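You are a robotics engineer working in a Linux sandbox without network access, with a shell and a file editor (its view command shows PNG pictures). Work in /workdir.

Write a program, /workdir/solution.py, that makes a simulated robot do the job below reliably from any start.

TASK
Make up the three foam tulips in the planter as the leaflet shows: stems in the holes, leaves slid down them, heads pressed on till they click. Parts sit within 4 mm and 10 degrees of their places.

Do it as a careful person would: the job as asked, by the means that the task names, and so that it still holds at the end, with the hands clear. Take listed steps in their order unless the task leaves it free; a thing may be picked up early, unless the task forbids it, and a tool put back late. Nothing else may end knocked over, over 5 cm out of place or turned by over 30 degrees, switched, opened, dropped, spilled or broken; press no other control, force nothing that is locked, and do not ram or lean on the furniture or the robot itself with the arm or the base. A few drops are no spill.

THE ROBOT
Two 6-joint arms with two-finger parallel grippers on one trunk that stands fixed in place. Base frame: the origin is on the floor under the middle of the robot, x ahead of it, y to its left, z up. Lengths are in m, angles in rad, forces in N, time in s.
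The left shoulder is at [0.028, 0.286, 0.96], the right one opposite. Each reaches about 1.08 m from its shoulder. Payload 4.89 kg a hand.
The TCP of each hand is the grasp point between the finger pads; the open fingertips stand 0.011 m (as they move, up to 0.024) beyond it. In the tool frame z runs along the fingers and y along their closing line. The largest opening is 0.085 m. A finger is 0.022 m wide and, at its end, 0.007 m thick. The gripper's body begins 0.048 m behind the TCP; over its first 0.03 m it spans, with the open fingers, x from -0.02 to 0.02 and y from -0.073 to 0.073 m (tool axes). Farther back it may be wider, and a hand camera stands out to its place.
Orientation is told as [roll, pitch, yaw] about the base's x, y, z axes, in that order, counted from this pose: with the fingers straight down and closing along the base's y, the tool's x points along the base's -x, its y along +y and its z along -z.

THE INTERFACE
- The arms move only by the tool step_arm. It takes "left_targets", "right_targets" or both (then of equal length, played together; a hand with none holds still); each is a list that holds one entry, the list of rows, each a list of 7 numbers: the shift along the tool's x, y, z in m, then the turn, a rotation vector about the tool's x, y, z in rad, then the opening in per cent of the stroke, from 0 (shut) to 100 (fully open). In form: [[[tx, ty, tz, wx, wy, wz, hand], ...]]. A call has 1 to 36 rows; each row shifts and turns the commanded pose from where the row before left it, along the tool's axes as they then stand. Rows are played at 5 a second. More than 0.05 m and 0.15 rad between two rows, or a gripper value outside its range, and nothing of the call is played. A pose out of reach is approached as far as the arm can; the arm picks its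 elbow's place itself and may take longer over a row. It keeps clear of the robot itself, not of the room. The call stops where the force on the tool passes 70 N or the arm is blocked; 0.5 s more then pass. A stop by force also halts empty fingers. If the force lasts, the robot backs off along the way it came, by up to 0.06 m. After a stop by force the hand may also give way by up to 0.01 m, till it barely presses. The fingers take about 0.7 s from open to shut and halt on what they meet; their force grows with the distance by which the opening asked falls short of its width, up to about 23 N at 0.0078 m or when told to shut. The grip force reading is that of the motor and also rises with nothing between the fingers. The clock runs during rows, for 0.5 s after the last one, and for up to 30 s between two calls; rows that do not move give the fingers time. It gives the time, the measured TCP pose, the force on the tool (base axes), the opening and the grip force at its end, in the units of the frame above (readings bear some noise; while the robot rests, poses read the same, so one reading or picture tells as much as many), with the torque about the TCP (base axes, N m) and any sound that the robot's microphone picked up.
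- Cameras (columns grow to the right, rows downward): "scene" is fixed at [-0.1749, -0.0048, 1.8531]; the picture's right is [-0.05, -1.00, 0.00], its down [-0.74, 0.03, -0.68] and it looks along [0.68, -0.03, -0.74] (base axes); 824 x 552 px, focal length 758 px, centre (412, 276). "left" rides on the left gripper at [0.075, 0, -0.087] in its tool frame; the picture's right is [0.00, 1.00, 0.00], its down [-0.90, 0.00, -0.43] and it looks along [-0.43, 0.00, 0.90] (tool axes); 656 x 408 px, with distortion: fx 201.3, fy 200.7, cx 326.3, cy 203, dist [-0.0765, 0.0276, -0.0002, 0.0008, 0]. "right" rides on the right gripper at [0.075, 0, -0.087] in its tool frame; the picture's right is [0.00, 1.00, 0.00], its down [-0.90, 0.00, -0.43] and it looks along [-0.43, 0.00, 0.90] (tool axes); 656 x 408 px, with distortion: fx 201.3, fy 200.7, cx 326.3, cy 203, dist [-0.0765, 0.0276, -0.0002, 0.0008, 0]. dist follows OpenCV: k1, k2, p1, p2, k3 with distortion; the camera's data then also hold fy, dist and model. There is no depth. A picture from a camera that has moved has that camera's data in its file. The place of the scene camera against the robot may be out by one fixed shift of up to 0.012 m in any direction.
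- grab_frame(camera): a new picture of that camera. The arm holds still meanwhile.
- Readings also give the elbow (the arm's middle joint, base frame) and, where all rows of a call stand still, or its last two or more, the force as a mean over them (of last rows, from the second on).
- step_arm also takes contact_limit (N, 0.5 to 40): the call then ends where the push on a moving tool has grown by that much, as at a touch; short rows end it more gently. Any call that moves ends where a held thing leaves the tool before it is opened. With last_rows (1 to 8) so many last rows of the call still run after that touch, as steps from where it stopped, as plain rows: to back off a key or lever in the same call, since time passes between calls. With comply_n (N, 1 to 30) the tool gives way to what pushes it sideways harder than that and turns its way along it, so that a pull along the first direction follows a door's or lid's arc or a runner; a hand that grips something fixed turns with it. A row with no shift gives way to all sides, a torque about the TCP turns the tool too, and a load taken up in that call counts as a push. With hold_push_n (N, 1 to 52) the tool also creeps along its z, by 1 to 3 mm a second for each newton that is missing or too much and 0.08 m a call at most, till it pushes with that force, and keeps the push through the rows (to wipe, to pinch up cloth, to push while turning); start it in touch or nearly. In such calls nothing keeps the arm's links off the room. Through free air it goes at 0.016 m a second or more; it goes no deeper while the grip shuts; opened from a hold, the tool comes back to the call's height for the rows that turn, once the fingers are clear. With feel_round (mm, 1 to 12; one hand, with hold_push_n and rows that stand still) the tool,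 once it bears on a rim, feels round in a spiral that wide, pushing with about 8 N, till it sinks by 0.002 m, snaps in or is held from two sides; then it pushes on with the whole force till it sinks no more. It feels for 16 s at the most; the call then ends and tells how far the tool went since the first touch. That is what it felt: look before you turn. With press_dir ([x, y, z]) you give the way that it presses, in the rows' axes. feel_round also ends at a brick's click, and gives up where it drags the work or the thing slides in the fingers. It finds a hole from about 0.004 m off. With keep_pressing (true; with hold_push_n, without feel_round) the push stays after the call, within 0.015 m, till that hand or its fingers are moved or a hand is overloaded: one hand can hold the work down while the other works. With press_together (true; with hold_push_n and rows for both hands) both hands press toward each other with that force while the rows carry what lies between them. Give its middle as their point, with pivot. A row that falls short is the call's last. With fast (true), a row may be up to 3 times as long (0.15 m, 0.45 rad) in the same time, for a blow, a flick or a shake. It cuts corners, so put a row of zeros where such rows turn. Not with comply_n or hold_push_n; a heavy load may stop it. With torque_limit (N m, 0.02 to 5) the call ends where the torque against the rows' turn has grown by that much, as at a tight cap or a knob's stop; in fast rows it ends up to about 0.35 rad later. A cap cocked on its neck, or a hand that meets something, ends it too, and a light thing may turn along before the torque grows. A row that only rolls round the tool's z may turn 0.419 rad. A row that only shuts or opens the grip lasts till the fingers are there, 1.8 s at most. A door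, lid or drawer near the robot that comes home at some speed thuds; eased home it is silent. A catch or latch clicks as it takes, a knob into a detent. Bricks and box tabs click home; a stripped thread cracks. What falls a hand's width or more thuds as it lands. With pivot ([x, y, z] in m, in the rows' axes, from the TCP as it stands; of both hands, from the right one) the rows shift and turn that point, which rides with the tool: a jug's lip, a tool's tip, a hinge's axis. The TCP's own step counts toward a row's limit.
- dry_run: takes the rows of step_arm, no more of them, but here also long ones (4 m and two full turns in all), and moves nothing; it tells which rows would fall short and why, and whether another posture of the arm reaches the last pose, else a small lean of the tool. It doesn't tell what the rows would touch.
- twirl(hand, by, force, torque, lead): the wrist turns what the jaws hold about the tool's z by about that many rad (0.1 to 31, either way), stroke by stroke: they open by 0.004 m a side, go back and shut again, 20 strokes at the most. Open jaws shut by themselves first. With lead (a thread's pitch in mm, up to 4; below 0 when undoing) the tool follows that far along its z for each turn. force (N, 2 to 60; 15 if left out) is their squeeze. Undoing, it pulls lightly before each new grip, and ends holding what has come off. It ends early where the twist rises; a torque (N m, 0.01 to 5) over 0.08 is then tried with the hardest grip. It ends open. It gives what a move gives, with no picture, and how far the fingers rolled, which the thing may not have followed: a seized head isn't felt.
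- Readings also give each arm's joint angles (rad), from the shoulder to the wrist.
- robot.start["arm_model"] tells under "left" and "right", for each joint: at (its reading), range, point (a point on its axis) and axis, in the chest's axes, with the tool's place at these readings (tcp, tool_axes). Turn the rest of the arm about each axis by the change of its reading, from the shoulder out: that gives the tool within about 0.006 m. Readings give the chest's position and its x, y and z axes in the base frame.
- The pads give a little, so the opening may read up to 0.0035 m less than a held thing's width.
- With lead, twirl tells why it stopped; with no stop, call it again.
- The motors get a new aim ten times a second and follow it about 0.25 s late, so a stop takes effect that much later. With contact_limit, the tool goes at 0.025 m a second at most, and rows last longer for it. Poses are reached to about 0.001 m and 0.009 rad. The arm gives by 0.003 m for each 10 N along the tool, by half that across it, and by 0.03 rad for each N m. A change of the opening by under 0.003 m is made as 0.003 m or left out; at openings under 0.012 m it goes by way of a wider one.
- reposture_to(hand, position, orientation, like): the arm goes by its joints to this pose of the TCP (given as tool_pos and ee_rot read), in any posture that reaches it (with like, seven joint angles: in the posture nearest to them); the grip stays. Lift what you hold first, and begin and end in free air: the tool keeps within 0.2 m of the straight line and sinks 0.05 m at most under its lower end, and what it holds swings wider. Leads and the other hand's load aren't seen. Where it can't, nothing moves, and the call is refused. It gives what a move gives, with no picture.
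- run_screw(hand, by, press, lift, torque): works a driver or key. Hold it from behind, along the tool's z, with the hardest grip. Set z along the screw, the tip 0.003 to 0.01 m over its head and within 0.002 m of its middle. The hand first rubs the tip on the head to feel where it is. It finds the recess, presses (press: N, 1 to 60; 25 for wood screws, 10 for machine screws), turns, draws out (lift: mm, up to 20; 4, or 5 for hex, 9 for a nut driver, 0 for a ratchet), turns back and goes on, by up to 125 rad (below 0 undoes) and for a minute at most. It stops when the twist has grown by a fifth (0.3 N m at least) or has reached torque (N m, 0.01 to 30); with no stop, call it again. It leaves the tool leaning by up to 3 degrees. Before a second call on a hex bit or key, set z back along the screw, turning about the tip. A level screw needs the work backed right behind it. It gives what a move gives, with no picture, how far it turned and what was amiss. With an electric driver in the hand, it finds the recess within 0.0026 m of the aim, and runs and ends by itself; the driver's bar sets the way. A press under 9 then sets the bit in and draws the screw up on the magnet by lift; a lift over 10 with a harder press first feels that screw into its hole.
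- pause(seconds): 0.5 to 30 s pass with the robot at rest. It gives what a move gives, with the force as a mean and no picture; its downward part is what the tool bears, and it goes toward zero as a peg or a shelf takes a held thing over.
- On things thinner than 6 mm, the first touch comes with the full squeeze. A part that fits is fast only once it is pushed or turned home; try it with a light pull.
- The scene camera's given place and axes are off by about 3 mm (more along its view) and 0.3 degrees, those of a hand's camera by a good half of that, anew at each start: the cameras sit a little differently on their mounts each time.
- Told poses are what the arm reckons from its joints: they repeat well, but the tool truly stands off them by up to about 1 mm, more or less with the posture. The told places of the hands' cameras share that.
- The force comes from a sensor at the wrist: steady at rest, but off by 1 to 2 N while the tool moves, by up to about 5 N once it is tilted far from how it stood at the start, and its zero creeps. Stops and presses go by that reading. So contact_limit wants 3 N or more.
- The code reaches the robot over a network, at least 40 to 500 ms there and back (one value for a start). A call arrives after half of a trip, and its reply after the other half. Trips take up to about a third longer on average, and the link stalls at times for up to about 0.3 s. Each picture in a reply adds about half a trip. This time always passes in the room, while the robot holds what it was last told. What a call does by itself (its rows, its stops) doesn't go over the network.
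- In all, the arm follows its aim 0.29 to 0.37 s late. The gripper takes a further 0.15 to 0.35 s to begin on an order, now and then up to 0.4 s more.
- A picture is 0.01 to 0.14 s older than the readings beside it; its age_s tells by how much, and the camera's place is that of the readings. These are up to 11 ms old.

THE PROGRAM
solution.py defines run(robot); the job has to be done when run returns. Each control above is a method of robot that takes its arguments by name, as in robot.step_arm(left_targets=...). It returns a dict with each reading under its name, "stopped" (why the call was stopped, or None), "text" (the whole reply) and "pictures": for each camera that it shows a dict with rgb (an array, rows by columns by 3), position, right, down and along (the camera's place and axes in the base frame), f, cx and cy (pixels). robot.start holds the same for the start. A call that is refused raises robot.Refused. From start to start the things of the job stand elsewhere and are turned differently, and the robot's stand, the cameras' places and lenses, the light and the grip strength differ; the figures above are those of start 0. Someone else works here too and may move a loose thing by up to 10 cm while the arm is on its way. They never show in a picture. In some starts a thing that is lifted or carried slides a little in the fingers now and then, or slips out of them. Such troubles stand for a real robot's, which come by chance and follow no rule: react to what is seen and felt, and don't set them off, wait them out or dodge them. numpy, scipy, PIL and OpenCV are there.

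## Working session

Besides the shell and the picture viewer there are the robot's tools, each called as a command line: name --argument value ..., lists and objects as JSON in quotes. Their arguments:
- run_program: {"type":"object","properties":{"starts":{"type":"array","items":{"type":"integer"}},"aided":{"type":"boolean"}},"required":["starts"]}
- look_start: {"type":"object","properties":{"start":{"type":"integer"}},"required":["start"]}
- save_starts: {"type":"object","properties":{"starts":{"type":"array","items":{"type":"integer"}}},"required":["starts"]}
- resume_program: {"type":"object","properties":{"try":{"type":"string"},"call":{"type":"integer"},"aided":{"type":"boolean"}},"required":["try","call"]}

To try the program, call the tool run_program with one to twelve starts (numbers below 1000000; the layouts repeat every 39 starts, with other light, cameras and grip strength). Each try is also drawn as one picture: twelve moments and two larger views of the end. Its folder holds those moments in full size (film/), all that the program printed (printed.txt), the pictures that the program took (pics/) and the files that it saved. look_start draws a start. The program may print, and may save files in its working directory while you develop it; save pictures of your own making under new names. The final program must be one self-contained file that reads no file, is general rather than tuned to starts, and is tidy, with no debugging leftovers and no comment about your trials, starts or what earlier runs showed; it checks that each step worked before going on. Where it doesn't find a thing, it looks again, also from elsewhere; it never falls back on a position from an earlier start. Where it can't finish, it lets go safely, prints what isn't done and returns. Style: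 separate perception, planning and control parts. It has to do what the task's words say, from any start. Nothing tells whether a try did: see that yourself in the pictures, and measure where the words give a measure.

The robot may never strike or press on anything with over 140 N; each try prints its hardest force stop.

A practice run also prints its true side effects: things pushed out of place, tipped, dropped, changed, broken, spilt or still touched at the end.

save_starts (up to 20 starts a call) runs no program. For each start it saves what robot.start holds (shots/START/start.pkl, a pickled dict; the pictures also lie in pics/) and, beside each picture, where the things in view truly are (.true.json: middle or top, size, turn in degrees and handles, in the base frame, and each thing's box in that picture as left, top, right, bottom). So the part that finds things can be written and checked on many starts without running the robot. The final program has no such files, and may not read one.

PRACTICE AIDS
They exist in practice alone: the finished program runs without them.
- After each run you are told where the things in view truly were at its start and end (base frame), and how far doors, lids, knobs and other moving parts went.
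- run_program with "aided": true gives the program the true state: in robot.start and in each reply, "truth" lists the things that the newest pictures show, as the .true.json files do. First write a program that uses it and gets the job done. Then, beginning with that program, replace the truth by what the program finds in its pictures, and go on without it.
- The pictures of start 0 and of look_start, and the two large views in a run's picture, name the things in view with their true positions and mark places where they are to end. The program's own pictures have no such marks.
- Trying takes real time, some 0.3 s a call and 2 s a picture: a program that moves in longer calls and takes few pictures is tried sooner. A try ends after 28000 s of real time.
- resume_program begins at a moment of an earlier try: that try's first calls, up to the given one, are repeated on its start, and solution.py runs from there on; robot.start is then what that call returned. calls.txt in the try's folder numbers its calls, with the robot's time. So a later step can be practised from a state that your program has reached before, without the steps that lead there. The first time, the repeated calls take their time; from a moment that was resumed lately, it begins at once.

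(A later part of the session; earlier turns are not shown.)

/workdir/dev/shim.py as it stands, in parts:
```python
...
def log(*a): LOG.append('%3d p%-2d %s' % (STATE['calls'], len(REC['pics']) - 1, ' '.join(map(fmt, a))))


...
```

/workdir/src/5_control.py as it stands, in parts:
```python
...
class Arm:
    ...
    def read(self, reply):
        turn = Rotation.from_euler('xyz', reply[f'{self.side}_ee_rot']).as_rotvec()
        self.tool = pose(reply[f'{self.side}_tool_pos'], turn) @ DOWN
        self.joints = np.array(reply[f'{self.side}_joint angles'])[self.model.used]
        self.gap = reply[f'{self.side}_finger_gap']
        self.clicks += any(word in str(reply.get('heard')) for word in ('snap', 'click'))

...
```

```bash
        """Measures how the load sits in the fingers. Where the picture leaves doubt, the fingers feel for it."""
        arm, load, part = self.arm, self.arm.load, self.arm.held
        part.place, quality = fit_held(view, part)
        share = presence(view, part, [])
        log_held(self, view, part, quality, share) #DEBUG
        load.place = inv(arm.tool) @ part.place
        load.sure = quality > (0.55 if load.name == 'leaf' else 0.3)
        if arm.gap < 2 * MM or not load.sure or (share is not None and share < 0.6):
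            arm.grip(0)
            if arm.gap < 2 * MM:
                arm.load = None
                raise Setback(f'the {load.name} part is not in the hand')
            load.width = min(load.width, arm.gap + 1 * MM)
            arm.grip(squeeze_for(load.width))

    def set_down(self):
        """Puts the load on a free part of the table, if possible where it can be taken up well."""
        arm, load, planner = self.arm, self.arm.load, self.planner
        places = planner.resting_places(load)
        handy = (place for place in places[:6] if planner.plan(Thing(load.name, load.shape, place))[0] < CRAMPED)
        for place in itertools.chain(handy, places):
            tool = place @ inv(load.place)
            legs = planner.route(rise(50 * MM) @ tool)
            if legs:
                arm.follow(legs)
                arm.feel(rise(-1 * MM) @ tool, step=3 * MM)
                part = arm.held
                log('SET DOWN', part, origin(part.place)[2] - origin(place)[2]) #DEBUG
                self.bench.loose.append(part)
                self.pending = None
                arm.release(opening_for(load.width))
                return
        raise Setback(f'there is nowhere to put the {load.name} part')

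    def make_room(self, parts, limit):
        """Carries one of these cramped parts to a free place, or else a part near them. Returns whether it did."""
        def distance(part):
            return min(norm(part.middle - cramped.middle) for cramped in parts)

        near = sorted((part for part in self.bench.loose if part not in parts and distance(part) < 0.12), key=distance)
        for group in (parts, *([part] for part in near)):
            grasps = [grasp for part in group if part.name != 'stem' or is_lying(part.place)
                      for grasp in self.planner.grasps(part) + self.planner.holds(part) if grasp.cost < limit]
            if grasps:
                self.pick(min(grasps, key=lambda grasp: grasp.cost))
                self.set_down()
                return True
        return False

    # --- Fitting ---------------------------------------------------------------------------------

    def find_socket(self, views, hole):
        """Measures where the load is to enter."""
        bench, name = self.bench, self.arm.load.name
        self.check_planter(views[-1:])
        if name == 'stem':
            mouth = hole_pose(bench.planter.place, hole)
            spot = find_hole(views[-1], mouth, bench.fitted.values())
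            log('  hole', None if spot is None else (spot - origin(mouth)) / MM) #DEBUG
            return mouth if spot is None else at(spot + 2 * MM * Z, mouth)
        stem = bench.fitted['stem', hole]
        place, quality = fit_planted(views, stem, hole_pose(bench.planter.place, hole), bench.things([stem]))
        stem.place = place if quality > 0.25 else stem.place
        log('  stem', quality, stem) #DEBUG
        return bench.socket(name, hole)[0]

    def enter(self, hole, turn):
        """Lines the load up over its socket and feels it in. Returns whether it went in."""
        arm, load = self.arm, self.arm.load
        socket, depth = self.bench.socket(load.name, hole)

        def over(height):
            return socket @ rise(height) @ spin(turn) @ inv(load.place)

        def reached():
            return (origin(socket) - origin(arm.held.place))[2]

        self.travel(over(HOVER + 35 * MM))
        high = self.look()
        socket = self.find_socket([high], hole)
        for aside in np.array([0, 0, 0, 2.5, -2.5, 5, -5]) * MM:
            arm.feel(over(HOVER), 6, 5 * MM)
            low = self.look()
            if not load.sure:
                return False
            socket, sight = self.find_socket([high, low], hole), origin(arm.held.place) - origin(low.place)
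            socket = pose(aside * sight * (1, 1, 0) / norm(sight[:2])) @ socket
            if not arm.feel(over(6 * MM), step=4 * MM):
                arm.line_up(over(6 * MM), origin(load.place))
                arm.feel(over(-11 * MM))
            log('  ENTER', aside / MM, reached() / MM) #DEBUG
            if reached() > 7 * MM:
                if load.name == 'stem':
                    arm.feel(over(-depth + 6 * MM), 6, 4 * MM)
                    arm.feel(over(-depth - 5 * MM))
                    log('  HOME', reached() / MM) #DEBUG
                    return True
                socket = at(origin(self.bench.seat('stem', hole) @ rise(STEM_LENGTH)), socket)
                arm.feel(over(-depth), 5)
                log('  HOME', reached() / MM) #DEBUG
                if reached() > 0.65 * depth:
                    return True
            elif reached() < -3 * MM:
                # An early touch means that the foot is farther along the camera's line of sight than was thought.
                load.place = inv(arm.tool) @ pose(sight * reached() / sight[2]) @ arm.held.place
            arm.feel(rise((HOVER + reached()).clip(5 * MM)) @ arm.tool, 15, 4 * MM)
        return False

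    def fit_load(self):
        """Brings the load to its place, or sets it down to be taken afresh."""
        arm, load = self.arm, self.arm.load
        _, hole, turn = self.planner.placing(load)
        if hole is not None and load.sure:
            self.pending = (load.name, hole)
            if self.enter(hole, turn):
                arm.release(load.release)
                if not self.confirm([self.look()]):
                    raise Setback(f'the {load.name} part does not show in its place')
                return
            if load.name == 'stem':
                raise Setback('the stem did not go in')
        self.set_down()
        self.survey()

    def fetch(self, name):
        """Picks up a part of this kind, or makes it easier to pick up."""
        parts = [part for part in self.bench.loose if part.name == name]
        if not parts:
            raise Setback(f'no {name} part is to be seen')
        cost, grasp = min(map(self.planner.plan, parts), key=first)
        if cost < CRAMPED or not self.make_room(parts, cost - 3):
            if np.isfinite(cost):
                self.pick(grasp)
                return
            self.use(self.planner.other)
        self.survey()

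    def fit_all(self, name):
        for _ in range(3 * ATTEMPTS):
            if self.arm.load:
                self.fit_load()
            elif self.bench.wanted(name):
                self.fetch(name)
            else:
                return
        raise Setback(f'the {name} parts cannot be brought to their places')

    # --- Finishing -------------------------------------------------------------------------------

    def inspect(self, names):
        """Measures the fitted parts of these kinds from above. Returns the steps whose parts did not show."""
        bench = self.bench
        views = self.look_at_planter([(0, 0.45, -1), (0.35, 0, -1), (-0.35, 0, -1)], 0.08, 0.2)
        self.check_planter(views)
        found = {step: self.measure(views, step) for step in bench.fitted if step[0] in names}
        bench.fitted.update({step: part for step, part in found.items() if part})
        return [step for step, part in found.items() if part is None]

    def turn_leaves(self):
        """Turns the leaves on their stems till they stand as the leaflet shows."""
        arm, bench = self.arm, self.bench
        for _ in range(4):
            self.inspect(['leaf'])
            pinches = []
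            for hole in range(3):
                leaf = bench.fitted['leaf', hole]
                error = bench.error(leaf, hole)[1]
                if abs(error) > LEAF_TOLERANCE:
                    pinches.append(self.planner.pinch(leaf, np.clip(-error, -20 * DEG, 20 * DEG)))
            pinches = [tool for tool in pinches if tool is not None]
            if not pinches:
                return
            for tool in pinches:
                log('PINCH', tilt(tool @ DOWN) / DEG) #DEBUG
                arm.grip(PINCH_OPENING)
                self.travel(tool @ rise(-50 * MM))
                if not arm.feel(tool, step=4 * MM):
                    arm.line_up(tool)
                    arm.grip(PINCH_GAP)
                arm.release(PINCH_OPENING)

    def press(self, step, force=None):
        """Sets the shut fingertips on a head, draws it over the middle of its hole and, if asked, presses it on."""
        arm, bench, head = self.arm, self.bench, self.bench.fitted[step]
        tool = self.planner.thumb(head)
        if tool is None:
            raise Setback(f'the {head.name} head cannot be reached')
        arm.grip(0)
        self.travel(rise(50 * MM) @ tool)
        view = self.look()
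        self.check_planter([view])
        head.place = (self.measure([view], step) or head).place
        top, proper = [origin(place @ rise(HEAD_HEIGHT)) for place in (head.place, bench.seat(*step))]
        tool = at(top + fingertip(0) * Z, tool)
        arm.feel(rise(8 * MM) @ tool, step=4 * MM)
        arm.line_up(at([*top[:2], origin(arm.tool)[2]], tool))
        if arm.feel(rise(-6 * MM) @ tool, step=1 * MM):
            log('  TOUCH', (origin(arm.tool) - origin(tool)) / MM, 'drag', (proper - top) / MM) #DEBUG
            arm.feel(at([*proper[:2], origin(arm.tool)[2] - 1 * MM], tool), 12, 1 * MM)
            clicks = arm.clicks
            if force:
                arm.feel(rise(-30 * MM) @ arm.tool, force, 1 * MM)
                log('  PRESS', force, (origin(arm.tool) - origin(tool)) / MM, arm.clicks - clicks) #DEBUG
            if arm.clicks > clicks:
                self.clicked.add(step)
        arm.feel(rise(12 * MM) @ arm.tool, 40, 2 * MM)
        arm.move(rise(35 * MM) @ arm.tool)

    def press_head(self, step):
        for force in PRESSES:
            if step not in self.clicked:
                self.press(step, force)

    def centre_heads(self):
        """Sets upright any tulip that leans in its hole."""
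        for remaining in range(3, -1, -1):
            self.unseen = self.inspect(['leaf', *HEADS])
            leaning = [step for step, part in self.bench.fitted.items()
                       if step[0] in HEADS and self.bench.error(part, step[1])[0] > HEAD_TOLERANCE]
            if not leaning or not remaining:
                return
            for step in leaning:
                self.press(step)

    # --- The whole -------------------------------------------------------------------------------

    def persist(self, stage, *arguments):
        """Carries out a stage; after each setback it takes stock and goes on from what it finds."""
        for attempt in range(ATTEMPTS):
            try:
                if attempt or not self.bench.surveyed:
                    self.recover()
                return stage(*arguments)
            except Setback as setback:
                print(f'Setback: {setback}')
                log('SETBACK', setback) #DEBUG
        raise Setback('too many setbacks')

    def recover(self):
        arm = self.arm
        if arm.load:
            arm.feel(rise(40 * MM) @ arm.tool, 15, 5 * MM)
            self.look()
        self.survey()

    def work(self):
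        self.find_bench()
        self.persist(self.fit_all, 'stem')
        self.persist(self.fit_all, 'leaf')
        self.persist(self.turn_leaves)
        for step in STEPS[-3:]:
            self.persist(self.fit_all, step[0])
            self.persist(self.press_head, step)
        self.persist(self.centre_heads)

    def withdraw(self):
        if self.arm.load:
            self.set_down()
        self.arm.grip(STROKE)
        self.travel(self.arm.model.tools(self.arm.model.parked[None])[0], self.arm.model.parked)

    def run(self):
        for stage in (self.work, self.withdraw):
            try:
                stage()
            except Setback as setback:
                print(f'Stopping: {setback}')
                log('STOP', setback) #DEBUG
            log_end(self) #DEBUG


def run(robot):
    Job(robot).run()
E
python - <<'E'
s=open('/workdir/src/3_perception.py').read()
s=s.replace('''    return unpack(result.x), np.median(np.abs(result.fun[:-10])) * 0.3
''','''    return unpack(result.x)
''').replace("    result = least_squares(misfit, np.zeros(10), loss='soft_l1')\n    return unpack(result.x)\n","    return unpack(least_squares(misfit, np.zeros(10), loss='soft_l1').x)\n")
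s=s.replace('''def is_possible(''','''def fit_loose(view, part, others):
    """The pose of a loose part from a close view of where it was, and the share of its outline found."""
    turn = 8 * DEG if part.name == 'leaf' or tilt(part.place) > 25 * DEG else 1e-5
    freedom = [4 * MM, 4 * MM, 0.5 * MM, 1 * DEG, 1 * DEG, turn]
    return fit(part.shape, part.place, [view], freedom, pose(part.middle), others, reach=8)


def is_possible(''')
open('/workdir/src/3_perception.py','w').write(s)
s=open('/workdir/src/4_planning.py').read()
s=s.replace('''    def socket(self, name, hole):
        """The pose at which a part's foot enters, and how far in it is to be brought."""
        if name == 'stem':
            return hole_pose(self.planter.place, hole), HOLE_DEPTHS[hole]
        stem = self.fitted['stem', hole].place @ rise(STEM_LENGTH)
        return stem @ spin(heading(self.seat(name, hole)) - heading(stem)), 28 * MM if name == 'leaf' else HEAD_SOCKET
''','''    def error(self, part, hole):
        """How far the middle of a fitted part is from where it belongs, and by how much it is turned."""
        seat = Thing(part.name, part.shape, self.seat(part.name, hole))
        return norm(part.middle - seat.middle), wrap(heading(part.place) - heading(seat.place), np.pi)

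    def socket(self, name, hole):
        """The pose at which a part's foot enters, and how far in it is to be brought."""
        if name == 'stem':
            return hole_pose(self.planter.place, hole), HOLE_DEPTHS[hole]
        tip = origin(self.fitted['stem', hole].place @ rise(STEM_LENGTH))
        return at(tip, self.seat(name, hole)), 28 * MM if name == 'leaf' else HEAD_SOCKET
''')
open('/workdir/src/4_planning.py','w').write(s)

s=open('/workdir/dev/shim.py').read()
s=s.replace("'F', arm.force,","'F', np.array(reply[arm.side + '_wrist_force']),")
s=s.replace("reply['stopped'] or ''","(reply['stopped'] or '')[:75]")
a=s.index('def log_held'); b=s.index('class Tap')
s=s[:a]+'''def log_held(job, view, part, quality, share):
    REC['pics'][-1].update(prior=job.arm.load.place.copy(), held=part.place.copy(), name=part.name)
    log('  held', quality, share, job.arm.gap / MM, part, 'd', (origin(part.place) - origin(job.arm.held.place)) / MM)


def log_end(job):
    b = job.bench
    if b and not STATE.get('ended'):
        STATE['ended'] = 1
        for (n, h), p in b.fitted.items(): log('END', n, h, Thing(n, p.shape, b.seat(n, h)), b.error(p, h)[0] / MM, b.error(p, h)[1] / DEG, (n, h) in job.clicked)


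FAULTS = dict(slide=0, drop=0, moved=0)
RNG = np.random.default_rng(int(time.time() * 1e6) % 2 ** 32)
_pick, _track = Job.pick, Job.track


def pick(job, grasp):
    STATE['slide'] = 0; STATE['drop'] = -1
    if RNG.random() < FAULTS['slide']:
        s = STATE['slide'] = RNG.uniform(5, 21) * MM; grasp.tool = rise(s) @ grasp.tool; log('FAULT slide', s / MM)
        if is_lying(grasp.part.place): grasp.tool = rise(-s) @ grasp.tool; STATE['slide'] = 0
    elif RNG.random() < FAULTS['drop']:
        STATE['drop'] = RNG.choice([0, 0, 0, 1]); log('FAULT drop', STATE['drop'])
    elif RNG.random() < FAULTS['moved']:
        a = RNG.uniform(0, 6.28); d = pose(RNG.uniform(.015, .1) * np.array([np.cos(a), np.sin(a), 0])); log('FAULT moved', origin(d) / MM)
        grasp.tool = d @ grasp.tool; grasp.part.place = d @ grasp.part.place
    _pick(job, grasp)


def track(job, view):
    arm = job.arm
    if STATE.get('slide'): arm.load.place = inv(arm.tool) @ rise(STATE['slide']) @ arm.tool @ arm.load.place; REC['pics'][-1]['slide'] = STATE['slide']; STATE['slide'] = 0
    _track(job, view)
    STATE['drop'] = STATE.get('drop', -1) - 1
    if STATE['drop'] == -1:
        o = arm.opening; arm.grip(opening_for(arm.load.width)); arm.grip(o)


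Job.pick, Job.track = pick, track


'''+s[b:]
s=s.replace("if j.load: p['load'] = (j.load.name, j.load.place.copy())","if j.arm and j.arm.load: p['load'] = (j.arm.load.name, j.arm.load.place.copy(), j.arm.load.width)")
open('/workdir/dev/shim.py','w').write(s)
s=open('/workdir/src/6_job.py').read()
s=s.replace("'off', *bench.error(part, hole)) #DEBUG","'off', bench.error(part, hole)[0] / MM, bench.error(part, hole)[1] / DEG) #DEBUG")
open('/workdir/src/6_job.py','w').write(s)
for f in ('lib.py','rec.py'):
    s=open('/workdir/dev/'+f).read()
    s=s.replace("None if c=='scene' else Thing('hand',gripper(.085),tool_of(st,c)))","[] if c=='scene' else [Thing('hand',gripper(.085),tool_of(st,c))])")
    s=s.replace("hand=None if c=='scene' else Thing('hand',gripper(p.get('gap',.085)),p['tool'] if 'tool' in p else tool_of(s.start,c))","hand=[] if c=='scene' else [Thing('hand',gripper(p.get('gap',.085)),p['tool'] if 'tool' in p else tool_of(s.start,c))]")
    s=s.replace("s.gap=.085; s.side=side","s.gap=.085; s.side=side; s.load=None")
    open('/workdir/dev/'+f,'w').write(s)
E
cat > dev/build.sh <<'E'
#!/bin/bash
# build.sh final | build.sh [slide drop moved]
cd /workdir
if [ "$1" = final ]; then cat src/[0-9]_*.py | grep -v '#DEBUG' > solution.py
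else cat src/[0-9]_*.py dev/shim.py | sed "s/^FAULTS = .*/FAULTS = dict(slide=${1:-0}, drop=${2:-0}, moved=${3:-0})/" > solution.py; fi
python -c "import ast;ast.parse(open('solution.py').read())" && wc -l solution.py
E
dev/build.sh; python -m pyflakes solution.py 2>&1 | head; grep -n "first" src/1_geometry.py src/4_planning.py | head -20
```

```text
1947 solution.py
python3.13: No module named pyflakes
src/1_geometry.py:27:first = operator.itemgetter(0)
src/1_geometry.py:101:    """Poses along a path, its first left out, at most `step` and `turn` apart. Eased, they crowd at both ends."""
src/1_geometry.py:120:        self.first_face = np.cumsum([0] + [len(f) for f in faces[:-1]])
src/1_geometry.py:142:        return np.min([part.max(0) for part in np.split(heights, self.first_face[1:])], axis=0)
src/1_geometry.py:148:        enter = np.maximum.reduceat(np.where(slope < 0, crossing, 0), self.first_face, axis=1)
src/1_geometry.py:149:        leave = np.minimum.reduceat(np.where(slope < 0, np.inf, crossing), self.first_face, axis=1)
src/4_planning.py:309:                best = min(best, (grasp.cost + self.placing(grasp.load, [part])[0], grasp), key=first)
src/4_planning.py:313:        """Poses of the load on free parts of the table, best first: standing if it can be, else as it hangs."""
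src/4_planning.py:331:        return [place for total, place in sorted(found, key=first) if np.isfinite(total)]
src/4_planning.py:349:        """Tool poses whose camera looks at `target` about in the direction `toward`, best first."""
```

run_program --starts '[0,3,6,24]' --aided true

```text
start 0: the program ran to its end; ended at 786 s after 339 calls; force stops 0; side effects: head pink is still touched; picture: runs/012_start0/film.png
truly, at the start (base frame, m): tulip planter middle [0.744, -0.089, 0.749], turned -50.0 degrees; tulip stem middle [0.847, -0.215, 0.796], turned -71.0 degrees; tulip stem middle [0.905, -0.195, 0.796], turned -71.0 degrees; tulip stem middle [0.964, -0.175, 0.796], turned -71.0 degrees; tulip leaf sleeve middle [0.465, 0.163, 0.757], turned -10.0 degrees; tulip leaf sleeve middle [0.625, -0.079, 0.757], turned 128.0 degrees; tulip leaf sleeve middle [0.601, -0.118, 0.757], turned -50.0 degrees; tulip head middle [0.531, 0.246, 0.75], turned -90.0 degrees; tulip head middle [0.654, -0.003, 0.738], turned -173.0 degrees; tulip head middle [0.666, -0.164, 0.75], turned -104.0 degrees; leaf board middle [0.506, 0.096, 0.733], turned -45.0 degrees; leaflet middle [0.768, 0.117, 0.853], turned -44.0 degrees; flower board middle [0.581, 0.022, 0.73], turned -45.0 degrees; stem rack middle [0.904, -0.194, 0.736], turned -71.0 degrees
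truly, at the end (base frame, m): tulip planter middle [0.744, -0.089, 0.749], turned -50.0 degrees; tulip stem middle [0.713, -0.05, 0.798], turned -42.0 degrees; tulip stem middle [0.775, -0.127, 0.798], turned -66.0 degrees; tulip stem middle [0.746, -0.087, 0.818], turned -72.0 degrees; tulip leaf sleeve middle [0.745, -0.088, 0.813], turned -166.0 degrees; tulip leaf sleeve middle [0.775, -0.127, 0.813], turned 15.0 degrees; tulip leaf sleeve middle [0.712, -0.05, 0.813], turned -165.0 degrees; tulip head middle [0.704, -0.063, 0.955], turned -35.0 degrees; tulip head middle [0.654, -0.003, 0.738], turned -173.0 degrees; tulip head middle [0.666, -0.164, 0.75], turned -104.0 degrees; leaflet middle [0.768, 0.117, 0.853], turned -44.0 degrees; flower board middle [0.581, 0.022, 0.73], turned -45.0 degrees; stem rack middle [0.903, -0.195, 0.736], turned -71.0 degrees; leaf board middle [0.506, 0.096, 0.733], turned -45.0 degrees
Setback: a move was stopped: stopped in row 1 (right hand): the held thing left the tool; the commanded pose is now the measured one
Setback: a move was stopped: stopped in row 9 (right hand): the held thing left the tool; the commanded pose is now the measured one
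Setback: the pink part is not in the hand
Setback: there is no free way
Setback: a move was stopped: stopped in row 11 (right hand): the held thing left the tool; the commanded pose is now the measured one
Setback: the pink part is not in the hand
Setback: the planter is no longer where it was
Setback: the planter is no longer where it was
Stopping: too many setbacks
Stopping: there is nowhere to put the pink part

start 3: the program ran to its end; ended at 741 s after 367 calls; force stops 0; side effects: none; picture: runs/012_start3/film.png
truly, at the start (base frame, m): tulip planter middle [0.75, -0.096, 0.749], turned -44.0 degrees; tulip stem middle [0.802, -0.266, 0.796], turned -54.0 degrees; tulip stem middle [0.852, -0.229, 0.796], turned -54.0 degrees; tulip stem middle [0.902, -0.193, 0.796], turned -54.0 degrees; tulip leaf sleeve middle [0.681, -0.191, 0.757], turned -23.0 degrees; tulip leaf sleeve middle [0.456, 0.064, 0.767], turned 91.0 degrees; tulip leaf sleeve middle [0.422, 0.12, 0.757], turned 35.0 degrees; tulip head middle [0.633, -0.043, 0.737], turned -145.0 degrees; tulip head middle [0.746, -0.221, 0.75], turned -138.0 degrees; tulip head middle [0.621, -0.11, 0.75], turned -164.0 degrees; leaf board middle [0.535, 0.102, 0.733], turned -45.0 degrees; flower board middle [0.594, 0.018, 0.73], turned -38.0 degrees; leaflet middle [0.863, 0.047, 0.853], turned -44.0 degrees; stem rack middle [0.85, -0.229, 0.736], turned -54.0 degrees
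truly, at the end (base frame, m): tulip planter middle [0.75, -0.096, 0.749], turned -44.0 degrees; tulip stem middle [0.787, -0.131, 0.798], turned -58.0 degrees; tulip stem middle [0.715, -0.061, 0.798], turned -73.0 degrees; tulip stem middle [0.75, -0.095, 0.818], turned -44.0 degrees; tulip leaf sleeve middle [0.714, -0.061, 0.813], turned -161.0 degrees; tulip leaf sleeve middle [0.751, -0.095, 0.813], turned 23.0 degrees; tulip leaf sleeve middle [0.787, -0.13, 0.813], turned 21.0 degrees; tulip head middle [0.716, -0.062, 0.884], turned -48.0 degrees; tulip head middle [0.749, -0.095, 0.904], turned -133.0 degrees; tulip head middle [0.787, -0.131, 0.884], turned -161.0 degrees
Setback: the pink part is not in the hand
Setback: a move was stopped: stopped in row 2 (right hand): the held thing left the tool; the commanded pose is now the measured one
Setback: a move was stopped: stopped in row 2 (right hand): the held thing left the tool; the commanded pose is now the measured one

start 6: the program ran to its end; ended at 788 s after 360 calls; force stops 0; side effects: none; picture: runs/012_start6/film.png
truly, at the start (base frame, m): tulip planter middle [0.732, -0.158, 0.749], turned -146.0 degrees; tulip stem middle [0.784, -0.279, 0.796], turned -61.0 degrees; tulip stem middle [0.838, -0.249, 0.796], turned -61.0 degrees; tulip stem middle [0.892, -0.219, 0.796], turned -61.0 degrees; tulip leaf sleeve middle [0.648, -0.119, 0.757], turned 25.0 degrees; tulip leaf sleeve middle [0.601, 0.11, 0.767], turned 4.0 degrees; tulip leaf sleeve middle [0.554, 0.212, 0.757], turned 108.0 degrees; tulip head middle [0.464, 0.181, 0.75], turned -93.0 degrees; tulip head middle [0.664, 0.012, 0.76], turned 111.0 degrees; tulip head middle [0.596, -0.029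, 0.76], turned -29.0 degrees; leaf board middle [0.551, 0.079, 0.733], turned -44.0 degrees; flower board middle [0.614, -0.018, 0.73], turned -38.0 degrees; stem rack middle [0.837, -0.248, 0.736], turned -61.0 degrees
truly, at the end (base frame, m): tulip planter middle [0.732, -0.158, 0.749], turned -146.0 degrees; tulip stem middle [0.772, -0.13, 0.798], turned -49.0 degrees; tulip stem middle [0.689, -0.185, 0.798], turned -55.0 degrees; tulip stem middle [0.732, -0.158, 0.818], turned -52.0 degrees; tulip leaf sleeve middle [0.773, -0.13, 0.813], turned -85.0 degrees; tulip leaf sleeve middle [0.732, -0.157, 0.813], turned -82.0 degrees; tulip leaf sleeve middle [0.69, -0.185, 0.813], turned 98.0 degrees; tulip head middle [0.771, -0.131, 0.884], turned -120.0 degrees; tulip head middle [0.733, -0.158, 0.904], turned 64.0 degrees; tulip head middle [0.688, -0.186, 0.884], turned -52.0 degrees
Setback: a move was stopped: stopped in row 2 (right hand): the held thing left the tool; the commanded pose is now the measured one
Setback: a move was stopped: stopped in row 2 (right hand): the held thing left the tool; the commanded pose is now the measured one

start 24: the program ran to its end; ended at 547 s after 283 calls; force stops 0; side effects: none; picture: runs/012_start24/film.png
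truly, at the start (base frame, m): tulip planter middle [0.81, -0.169, 0.749], turned -39.0 degrees; tulip stem middle [0.882, -0.375, 0.796], turned -32.0 degrees; tulip stem middle [0.914, -0.322, 0.796], turned -32.0 degrees; tulip stem middle [0.947, -0.27, 0.796], turned -32.0 degrees; tulip leaf sleeve middle [0.446, 0.053, 0.757], turned 98.0 degrees; tulip leaf sleeve middle [0.528, 0.082, 0.739], turned -45.0 degrees; tulip leaf sleeve middle [0.643, 0.13, 0.757], turned 99.0 degrees; tulip head middle [0.577, -0.084, 0.76], turned -118.0 degrees; tulip head middle [0.667, 0.0, 0.76], turned 176.0 degrees; tulip head middle [0.7, -0.201, 0.75], turned 89.0 degrees; leaf board middle [0.577, 0.025, 0.733], turned -45.0 degrees; leaflet middle [0.911, -0.008, 0.853], turned -45.0 degrees; stem rack middle [0.913, -0.322, 0.736], turned -32.0 degrees; flower board middle [0.634, -0.054, 0.73], turned -43.0 degrees
truly, at the end (base frame, m): tulip planter middle [0.81, -0.169, 0.749], turned -39.0 degrees; tulip stem middle [0.772, -0.137, 0.798], turned -22.0 degrees; tulip stem middle [0.849, -0.201, 0.798], turned -25.0 degrees; tulip stem middle [0.81, -0.168, 0.818], turned -23.0 degrees; tulip leaf sleeve middle [0.849, -0.2, 0.813], turned 24.0 degrees; tulip leaf sleeve middle [0.772, -0.137, 0.813], turned -160.0 degrees; tulip leaf sleeve middle [0.81, -0.168, 0.813], turned 25.0 degrees; tulip head middle [0.772, -0.137, 0.884], turned -118.0 degrees; tulip head middle [0.81, -0.166, 0.904], turned -175.0 degrees; tulip head middle [0.85, -0.201, 0.884], turned 90.0 degrees
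```

```bash
cd /workdir/runs; awk '/PICK <pink/{f=1} f' 012_start0/log.txt | grep -v cand | cut -c1-175 | head -64
```

```text
220 p66 PICK <pink e[-2.8 -0.9 -0.2] t0.4/0.0> 0.44 slant 0.00 w 34.50
221 p66     mv 2  e [0.0 -0.1 0.0] 0.00 F [0.4 0.1 0.5] gap 46.70 0.00 t 487.80  
222 p66     mv 18  e [-0.4 1.3 1.7] 0.42 F [0.1 -0.1 1.2] gap 46.70 0.00 t 492.40  
223 p67   refit 0.76 1.00 <pink e[-2.3 -2.0 -0.2] t0.6/0.0>
224 p67     mv 2  e [-0.5 0.3 0.4] 0.48 F [0.0 0.3 0.7] gap 46.70 0.00 t 494.10  
225 p67     mv 15 5 e [0.7 -1.1 -0.6] 0.34 F [0.6 -0.1 0.7] gap 46.70 0.00 t 497.90  
226 p67     mv 2  e [-0.1 0.1 0.5] 0.22 F [-0.1 0.1 0.5] gap 46.70 0.10 t 499.20  
227 p67     mv 2  e [0.0 0.0 0.3] 0.00 F [0.1 -0.3 0.6] gap 26.00 0.10 t 501.70  
228 p67     mv 10 8 e [0.1 0.0 -27.6] 0.22 F [0.4 -0.1 0.3] gap 32.00 5.00 t 502.50 stopped in row 1 (right hand): the held thing left the tool; the commanded  
228 p67 SETBACK a move was stopped: stopped in row 1 (right hand): the held thing left the tool; the commanded pose is now the measured one
229 p67     mv 9 15 e [-0.2 0.1 -1.3] 0.00 F [0.4 -0.1 0.1] gap 30.70 0.00 t 505.00 stopped in row 9 (right hand): the held thing left the tool; the commanded  
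229 p67 SETBACK a move was stopped: stopped in row 9 (right hand): the held thing left the tool; the commanded pose is now the measured one
230 p67     mv 9 15 e [-0.2 -0.2 -0.5] 0.00 F [0.1 0.0 0.1] gap 30.70 0.20 t 507.60  
231 p68   held 0.02 0.00 30.70 <pink e[-39.5 -4.2 92.6] t0.6/97.0> d [0.0 0.0 0.0]
232 p68     mv 2  e [0.0 0.0 0.2] 0.00 F [-0.2 0.0 0.2] gap 0.00 17.90 t 509.70  
232 p68 SETBACK the pink part is not in the hand
233 p68     mv 2  e [-0.1 0.0 0.0] 0.00 F [0.0 0.2 0.1] gap 85.30 0.10 t 512.00  
234 p68     mv 28  e [0.1 -0.2 -0.1] 0.22 F [-0.2 0.5 0.4] gap 85.30 0.00 t 518.90  
236 p69     mv 9  e [0.1 -0.2 0.0] 0.36 F [-0.3 -0.3 0.5] gap 85.30 0.10 t 522.10  
238 p70     mv 9  e [-0.3 0.1 0.3] 0.18 F [0.9 -0.4 0.3] gap 85.30 0.20 t 525.40  
240 p71     mv 9  e [0.0 -0.3 0.4] 0.18 F [0.3 -0.3 0.7] gap 85.30 0.10 t 528.80  
242 p72     mv 9  e [0.9 0.7 -0.3] 0.24 F [0.4 0.1 0.1] gap 85.30 0.00 t 532.20  
243 p73 planter q 0.94
244 p73     mv 21  e [-1.4 -0.8 -1.0] 0.34 F [0.2 -0.2 0.2] gap 85.30 0.00 t 538.20  
246 p74     mv 21  e [0.8 -0.1 -0.3] 0.16 F [0.0 1.2 0.5] gap 85.30 0.00 t 544.20  
248 p75     mv 9  e [-0.3 0.3 -0.1] 0.18 F [0.1 -0.5 0.4] gap 85.30 0.00 t 547.70  
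250 p76     mv 21  e [0.6 0.2 0.4] 0.53 F [0.8 0.2 0.3] gap 85.30 0.00 t 553.50  
251 p77   planter 0.87 [-0.1 0.3 -0.0] 0.05
251 p77 planter <planter e[-1.9 -0.6 0.2] t0.0/0.0 y-0.4>
251 p77 stock <rack e[-3.9 -0.7 0.0] t0.0/0.0> <board e[0.3 -5.5 0.0] t0.0/0.0> <board e[-2.5 -3.6 3.0] t0.0/0.0> <yellow e[-1.5 -0.5 -1.1] t98.5/98.0> <pink e[-1.5 -1.4 0.3] 
251 p77 PICK <pink e[-1.5 -1.4 0.3] t98.3/97.0> 9.08 slant 94.72 w 59.60
252 p77     mv 2  e [0.0 0.0 0.0] 0.00 F [0.9 0.0 0.4] gap 72.50 0.00 t 560.80  
252 p77 SETBACK there is no free way
253 p77     mv 2  e [0.0 0.0 0.0] 0.00 F [0.6 0.0 0.4] gap 85.30 0.00 t 562.80  
254 p77     mv 27  e [-0.9 -0.7 0.0] 0.25 F [-0.3 0.0 0.6] gap 85.30 0.00 t 569.30  
256 p78     mv 9  e [-0.1 0.2 0.3] 0.25 F [-0.1 0.0 0.8] gap 85.30 0.00 t 572.60  
258 p79     mv 9  e [-0.6 -0.2 -0.4] 0.26 F [0.0 -0.4 0.4] gap 85.30 0.00 t 576.00  
260 p80     mv 9  e [0.2 -0.4 -0.6] 0.19 F [0.1 -0.4 0.8] gap 85.30 0.00 t 579.40  
262 p81     mv 9  e [0.2 0.6 -0.1] 0.19 F [-0.1 0.1 0.6] gap 85.30 0.00 t 583.10  
263 p82 planter q 0.91
264 p82     mv 20  e [-1.6 -2.1 -0.6] 0.14 F [-0.4 0.1 0.3] gap 85.30 0.10 t 588.80  
266 p83     mv 21  e [0.1 0.2 0.2] 0.41 F [-0.3 0.7 0.3] gap 85.30 0.00 t 594.70  
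268 p84     mv 9  e [-0.9 0.3 -0.3] 0.23 F [0.2 -0.7 0.4] gap 85.30 0.00 t 598.30  
270 p85     mv 21  e [0.8 0.2 -0.1] 0.29 F [0.2 0.3 0.6] gap 85.30 0.00 t 604.30  
271 p86   planter 0.84 [-0.3 0.3 -0.0] 0.07
271 p86 planter <planter e[-1.8 -0.8 0.2] t0.0/0.0 y-0.5>
271 p86 stock <rack e[-7.7 1.2 0.0] t0.0/0.0> <board e[-1.8 -3.4 0.0] t0.0/0.0> <board e[-2.5 -3.6 3.0] t0.0/0.0> <yellow e[-1.6 -0.5 -1.4] t100.2/98.0> <pink e[-1.5 -1.2 -0.1
271 p86 PICK <pink e[-1.5 -1.2 -0.1] t98.4/97.0> 8.86 slant 94.36 w 60.05
272 p86     mv 2  e [0.0 0.0 -0.1] 0.00 F [0.2 0.1 0.4] gap 72.50 0.10 t 611.90  
273 p86     mv 36  e [-0.2 -0.6 0.8] 0.25 F [-0.5 -2.3 0.0] gap 72.50 0.00 t 620.30  
274 p86     mv 10  e [-0.1 -0.2 -0.5] 0.32 F [-1.0 -1.8 0.1] gap 72.50 0.00 t 623.20  
275 p87   refit 0.83 1.00 <pink e[-0.2 -1.0 -0.1] t98.1/97.0>
276 p87     mv 2  e [0.3 -0.6 0.3] 0.32 F [-1.2 -2.0 -0.1] gap 72.50 0.00 t 624.90  
277 p87     mv 14 5 e [-0.0 -0.0 0.5] 0.28 F [-1.2 -1.9 -0.1] gap 72.50 0.00 t 628.60  
278 p87     mv 2  e [-0.1 0.1 0.3] 0.08 F [-1.5 -2.0 0.9] gap 56.50 1.50 t 630.30  
279 p87     mv 10 8 e [-0.0 -0.5 -0.6] 0.51 F [-0.5 -2.3 -0.3] gap 56.00 1.10 t 633.20  
280 p87     mv 4  e [0.1 0.5 0.5] 0.26 F [-1.2 -2.0 -0.9] gap 56.00 1.80 t 634.90  
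281 p88   held 0.62 1.00 56.00 <pink e[0.2 0.6 -0.7] t96.9/98.0> d [0.1 0.3 -0.9]
282 p88     mv 34  e [-0.4 -1.4 -0.3] 0.33 F [-0.7 -1.5 0.6] gap 56.00 1.20 t 644.30  
283 p88     mv 17 3.50 e [0.4 0.3 20.4] 0.23 F [-1.5 -1.4 0.2] gap 55.30 0.10 t 647.00 stopped in row 11 (right hand): the held thing left the tool; the commanded 
283 p88 SETBACK a move was stopped: stopped in row 11 (right hand): the held thing left the tool; the commanded pose is now the measured one
284 p88     mv 9 15 e [-0.3 -0.0 0.0] 0.00 F [-1.0 -1.6 -0.7] gap 55.30 0.00 t 649.70  
285 p89   held 0.01 0.00 55.30 <pink e[-2.9 -2.4 60.1] t96.8/97.0> d [-0.2 -0.1 -0.3]
286 p89     mv 2  e [0.0 0.0 0.1] 0.11 F [-0.9 -1.5 -0.8] gap 0.00 17.10 t 652.20  
```

View /workdir/runs/012_start0/film.png

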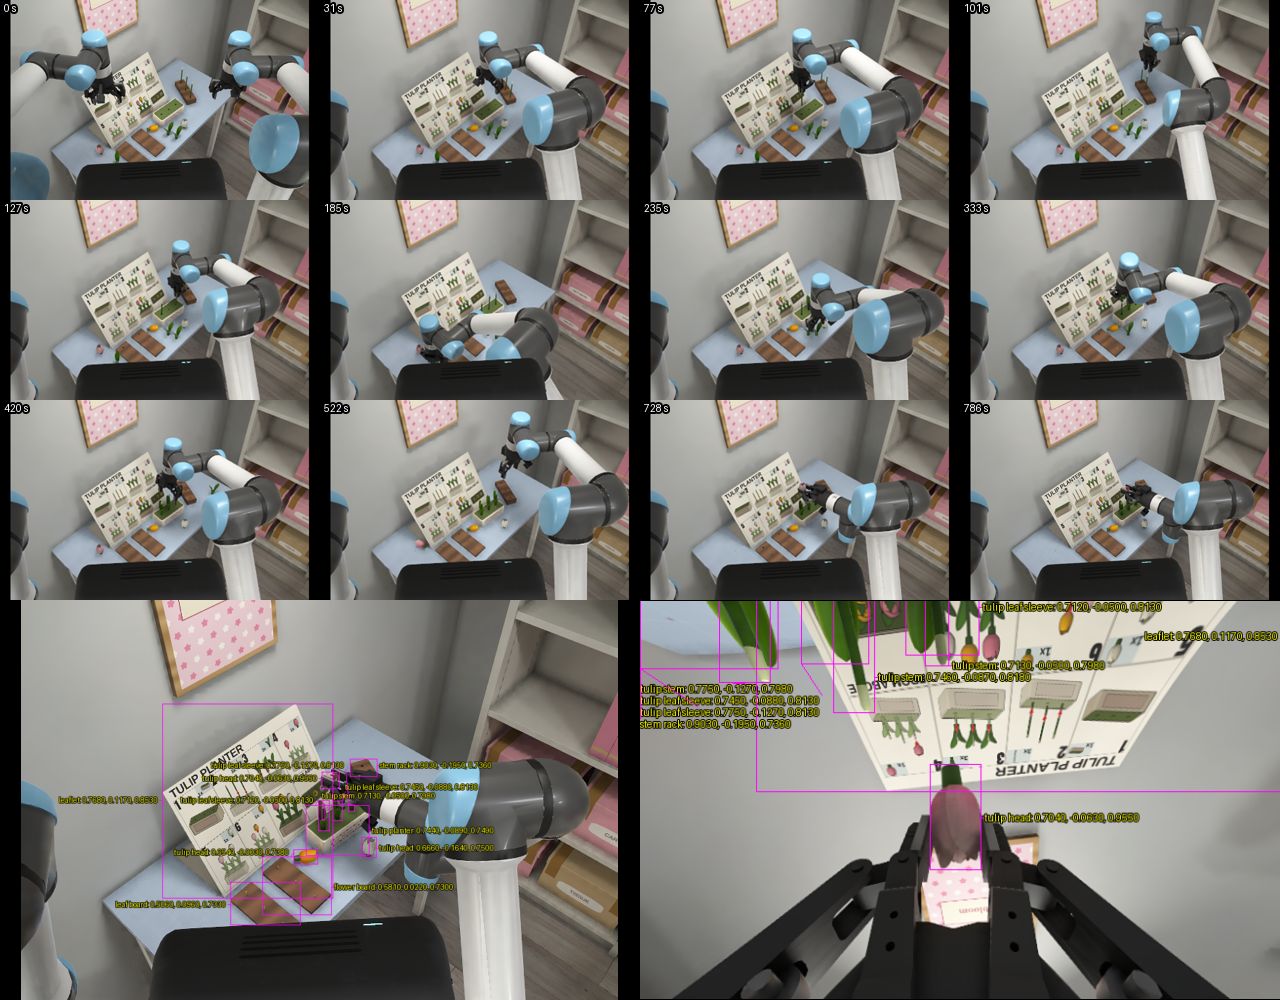

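```bash
cd /workdir/runs; cat > ../dev/grips.py <<'E'
import sys,glob,re
for d in sorted(sum((glob.glob('/workdir/runs/'+a) for a in sys.argv[1:]),[])):
    L=open(d+'/log.txt').read().split('\n'); print(d[-12:])
    for i,l in enumerate(L):
        if 'PICK' in l and '<stem' not in l:
            out=[]
            for m in L[i+1:i+22]:
                if 'PICK' in m or 'SETBACK' in m or 'ENTER' in m: out.append(m.split()[2]); break
                g=re.search(r'gap (\S+) (\S+)',m)
                if g: out.append('%.1f/%.0f'%(float(g[1]),float(g[2]))+('!' if 'left' in m else ''))
            w=re.search(r'slant (\d+).* w (\S+)',l)
            print('  ',l.split()[0],l.split()[3][1:4],w[1] if w else '',w[2] if w else '',' '.join(out[3:]))
E
python ../dev/grips.py '012_*'
```

```text
s/012_start0
   83 lea 0 19.00 30.7/0 16.5/5 16.5/4 16.5/4 16.5/5 16.5/5 16.5/5 16.5/5 ENTER
   102 lea 0 62.20 74.5/0 74.5/0 74.5/0 74.5/0 63.5/13 63.5/13 63.5/13 63.5/14 63.5/14 74.7/0 74.7/0 85.3/0 85.3/0 85.3/0 85.3/0
   137 lea 15 19.00 31.2/0 31.2/0 31.2/0 31.2/0 18.5/9 18.5/9 18.5/9 18.5/9 18.5/9 18.5/9
   162 lea 0 62.20 74.5/0 63.5/14 63.5/14 63.5/13 63.5/14 63.5/14 74.5/0 74.5/0 85.3/0 85.3/0 85.3/0 85.3/0 85.3/0 85.3/0
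   194 lea 0 19.00 31.2/0 16.5/5 16.5/4 16.5/4 16.5/4 16.5/4 16.5/5 16.5/4 ENTER
   220 pin 0 34.50 46.7/0 46.7/0 26.0/0 32.0/5! SETBACK
   251 pin 94 59.60 
   271 pin 94 60.05 72.5/0 72.5/0 56.5/2 56.0/1 56.0/2 56.0/1 55.3/0! SETBACK
   305 pin 80 34.50 46.0/0 46.0/0 30.5/2 30.5/1 30.5/2 30.5/2 SETBACK
/012_start24
   89 lea 0 19.00 30.9/0 16.3/4 16.3/5 16.3/4 16.3/4 16.3/4 16.3/4 16.3/4 ENTER
   108 lea 0 19.00 30.9/0 16.3/6 16.3/5 16.3/5 16.3/5 16.3/5 16.3/5 16.3/5 16.3/5 16.3/5
   130 lea 50 19.00 30.9/0 16.7/4 16.7/5 16.7/5 14.3/1 14.3/1 14.3/1 14.3/1 ENTER
   156 pin 0 34.50 46.2/0 30.9/2 30.3/2 30.3/2 30.3/2 33.3/7 34.0/8 34.0/9 ENTER
   185 whi 0 34.50 46.9/0 30.9/2 30.9/1 30.9/2 30.9/2 33.7/7 34.3/8 34.3/8 ENTER
   213 yel 0 34.50 46.9/0 30.9/1 30.9/1 30.9/1 30.3/1 32.6/5 33.3/6 33.3/7 33.3/7 33.3/6
s/012_start3
   80 lea 0 19.00 30.8/0 30.8/0 16.4/12 16.0/12 16.0/12 16.0/11 16.0/11 16.0/11 16.0/11 16.0/11
   102 lea 0 19.00 16.4/13 16.4/13 16.4/13 16.4/13 16.4/12 16.0/13 16.0/13 ENTER
   120 lea 0 19.00 18.5/26 18.5/26 18.5/22 18.5/21 18.5/22 18.5/22 18.5/22 18.5/22 ENTER
   146 pin 97 38.72 51.2/0 34.5/0 34.5/0 34.5/0 0.0/29 SETBACK
   175 pin 96 35.37 47.2/0 30.8/1 30.8/1 30.8/1 30.8/2 30.8/2 47.6/0 47.2/0 85.2/0 85.2/0 85.2/0 85.2/0 85.2/0 85.2/0
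   207 pin 70 34.50 46.4/0 46.4/0 30.8/2! SETBACK
   233 pin 70 34.50 47.2/0 47.2/0 30.4/3 30.4/3 30.4/2 30.4/2 34.8/25 34.8/24 34.8/24 ENTER
   263 whi 0 34.50 46.4/0 46.4/0 46.4/0 46.4/0 30.4/2! SETBACK
   292 whi 0 34.50 46.4/0 46.4/0 46.4/0 30.4/2 30.4/2 30.4/2 30.4/2 33.5/20 33.5/20 33.5/21
   325 yel 0 34.50 46.4/0 46.4/0 46.4/0 46.4/0 29.6/3 29.6/3 29.6/3 29.3/3 29.3/3 34.1/18
s/012_start6
   83 lea 0 19.00 30.7/0 18.0/10 18.0/11 18.0/11 16.3/7 16.3/6 16.3/6 16.3/7 16.3/7 16.3/6
   105 lea 0 19.00 30.7/0 18.4/13 18.4/13 18.4/12 18.4/13 18.4/13 18.4/13 18.4/12 ENTER
   124 lea 0 62.20 74.8/0 63.6/20 63.6/19 63.6/19 63.6/19 63.6/19 74.4/0 74.4/0 85.2/0 85.2/0 85.2/0 85.2/0 85.2/0 85.2/0
   156 lea 30 19.00 31.6/0 31.6/0 18.4/13 18.4/13 18.4/13 18.4/13 18.4/14 18.4/13 18.4/13 ENTER
   182 pin 0 34.50 46.4/0 46.4/0 46.4/0 30.7/2 30.7/3 30.7/1 30.7/2 33.6/9 34.3/12 34.3/12
   216 whi 0 34.50 47.3/0 47.3/0 30.4/2! SETBACK
   243 whi 0 34.50 46.4/0 46.4/0 30.4/2 30.4/2 30.4/2 30.4/2 33.1/9 34.0/12 34.0/11 ENTER
   272 yel 0 34.50 47.3/0 30.4/1! SETBACK
   298 yel 0 34.50 46.4/0 30.4/2 31.2/4 30.4/2 30.4/2 32.9/8 33.6/10 33.6/10 ENTER
```

```bash
cd /workdir/runs; grep -hE 'TOUCH|PRESS|PINCH|END|SET DOWN|real' 012_start{3,6,24}/log.txt | cut -c1-120; grep -hE 'ENTER|HOME' 012_*/log.txt | awk '{printf "%s%s ", substr($3,1,1), $NF}'
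```

```text
186 p57 SET DOWN <pink e[182.4 -135.6 -12.1] t97.0/0.0> -0.00
259 p82   TOUCH [-0.5 -0.1 1.1] drag [4.5 -1.2 -0.4]
261 p82   PRESS 26 [5.6 -1.1 -0.1] 1
321 p98   TOUCH [-0.5 -0.7 1.9] drag [-1.9 -3.2 0.0]
323 p98   PRESS 26 [-0.6 -2.6 0.4] 1
354 p104   TOUCH [0.4 0.1 1.9] drag [-3.9 5.5 0.2]
356 p104   PRESS 26 [-2.8 5.9 0.7] 1
365 p107 END stem 0 <stem e[-2.5 -0.2 0.5] t0.0/1.0> 0.38 0.00 False
365 p107 END stem 2 <stem e[-2.2 0.8 0.5] t0.0/1.0> 0.54 0.00 False
365 p107 END stem 1 <stem e[-1.3 -0.7 0.5] t0.0/0.0> 0.08 -0.01 False
365 p107 END leaf 0 <leaf e[-1.5 -0.2 1.0] t0.0/0.0 y1.4> 1.14 -2.22 False
365 p107 END leaf 1 <leaf e[-2.3 -0.7 1.0] t0.0/0.0 y-2.6> 0.58 2.81 False
365 p107 END leaf 2 <leaf e[-2.2 -0.2 1.0] t0.0/0.0 y-0.6> 0.86 1.10 False
365 p107 END pink 0 <pink e[-3.5 0.8 0.5] t0.0/1.0> 2.10 0.00 True
365 p107 END white 2 <white e[-2.2 0.8 0.5] t0.0/1.0> 1.61 0.01 True
365 p107 END yellow 1 <yellow e[-0.3 -0.7 0.5] t0.0/0.0> 0.94 0.01 True
367 p107 real 985.38 cpu 69.16
135 p39 SET DOWN <leaf e[192.2 -202.0 -56.4] t0.4/0.0 y80.6> -0.00
212 p62   TOUCH [0.3 0.2 1.9] drag [2.9 0.7 0.0]
214 p62   PRESS 26 [3.0 1.0 0.4] 1
268 p78   TOUCH [0.8 0.1 1.8] drag [1.2 1.5 -0.0]
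270 p78   PRESS 26 [2.1 1.7 0.3] 1
322 p94   TOUCH [0.6 0.1 1.7] drag [0.2 1.1 0.0]
324 p94   PRESS 26 [0.5 0.9 0.5] 1
336 p98   TOUCH [1.2 0.2 0.9] drag [3.8 -1.2 0.4]
349 p102   TOUCH [-0.4 -0.3 1.6] drag [3.6 -1.1 0.9]
358 p105 END stem 0 <stem e[-0.7 1.5 -0.0] t0.0/1.0> 0.47 0.00 False
358 p105 END stem 2 <stem e[-0.7 0.7 -0.0] t0.0/1.0> 0.24 0.00 False
358 p105 END stem 1 <stem e[-2.2 1.6 -0.0] t0.0/0.0> 1.70 -0.04 False
358 p105 END leaf 2 <leaf e[-1.7 0.7 0.5] t0.0/0.0 y-0.1> 0.38 0.58 False
358 p105 END leaf 1 <leaf e[-2.2 0.6 0.5] t0.0/0.0 y-0.1> 0.78 0.71 False
358 p105 END leaf 0 <leaf e[-1.7 1.5 0.5] t0.0/0.0 y2.9> 0.69 -2.70 False
358 p105 END pink 0 <pink e[0.3 2.5 -0.0] t0.0/1.0> 1.96 -0.00 True
358 p105 END white 2 <white e[0.3 1.7 -0.0] t0.0/1.0> 1.72 0.01 True
358 p105 END yellow 1 <yellow e[-3.2 1.6 -0.0] t0.0/0.0> 1.73 0.00 True
360 p105 real 1016.61 cpu 64.43
181 p50   TOUCH [0.1 -0.0 1.5] drag [-0.5 0.7 -0.0]
183 p50   PRESS 26 [-0.2 0.6 0.2] 1
209 p56   TOUCH [-0.4 0.1 1.6] drag [0.3 3.2 0.0]
211 p56   PRESS 26 [1.5 3.2 0.4] 1
240 p62   TOUCH [0.5 -0.2 1.9] drag [-5.2 1.6 0.1]
242 p62   PRESS 26 [-4.6 2.7 0.4] 1
256 p66   TOUCH [0.9 0.7 0.6] drag [0.4 2.9 0.1]
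270 p70   TOUCH [-0.4 -0.3 0.7] drag [0.6 2.6 0.1]
280 p73 END stem 0 <stem e[-1.9 -0.1 0.2] t0.0/0.0> 0.27 -0.00 False
280 p73 END stem 2 <stem e[-1.5 0.6 0.2] t0.0/0.0> 0.82 0.01 False
280 p73 END stem 1 <stem e[-1.2 -0.7 0.2] t0.0/1.0> 0.11 -0.00 False
280 p73 END leaf 2 <leaf e[-1.5 -0.4 0.7] t0.0/0.0 y0.7> 0.14 0.26 False
280 p73 END leaf 1 <leaf e[-1.2 -0.7 0.7] t0.0/0.0 y-0.3> 0.89 0.51 False
280 p73 END leaf 0 <leaf e[-1.9 -0.1 0.7] t0.0/0.0 y4.7> 1.00 -4.61 False
280 p73 END pink 0 <pink e[-1.9 -0.1 0.2] t0.0/0.0> 0.54 0.00 True
280 p73 END white 2 <white e[-2.5 0.6 0.2] t0.0/0.0> 1.29 -0.00 True
280 p73 END yellow 1 <yellow e[-1.2 -2.7 0.2] t0.0/1.0> 2.17 -0.01 True
283 p73 real 750.40 cpu 37.50
E10.85 H48.46 E11.11 H43.13 E10.92 H28.01 E10.86 H28.34 E10.18 H28.21 E10.41 H28.53 E11.55 H47.64 E10.27 H47.56 E10.34 H27.68 E10.82 H28.03 E10.65 H27.87 E10.51 H28.17 E10.73 H13.88 E11.22 H13.86 E11.70 H13.18 E10.69 H45.52 E11.40 H46.61 E11.10 H27.59 E11.01 H28.01 E10.97 H28.25 E11.43 H27.13 E11.22 H12.79 E10.98 H13.79 E7.74 H13.89 E10.91 H35.31 E11.65 H34.87 E1.61 E10.55 H27.95 E10.64 H27.33 E11.42 H27.50 E11.69 H28.18 E11.37 H14.03 E10.73 H13.64 E11.49 H13.76 
```

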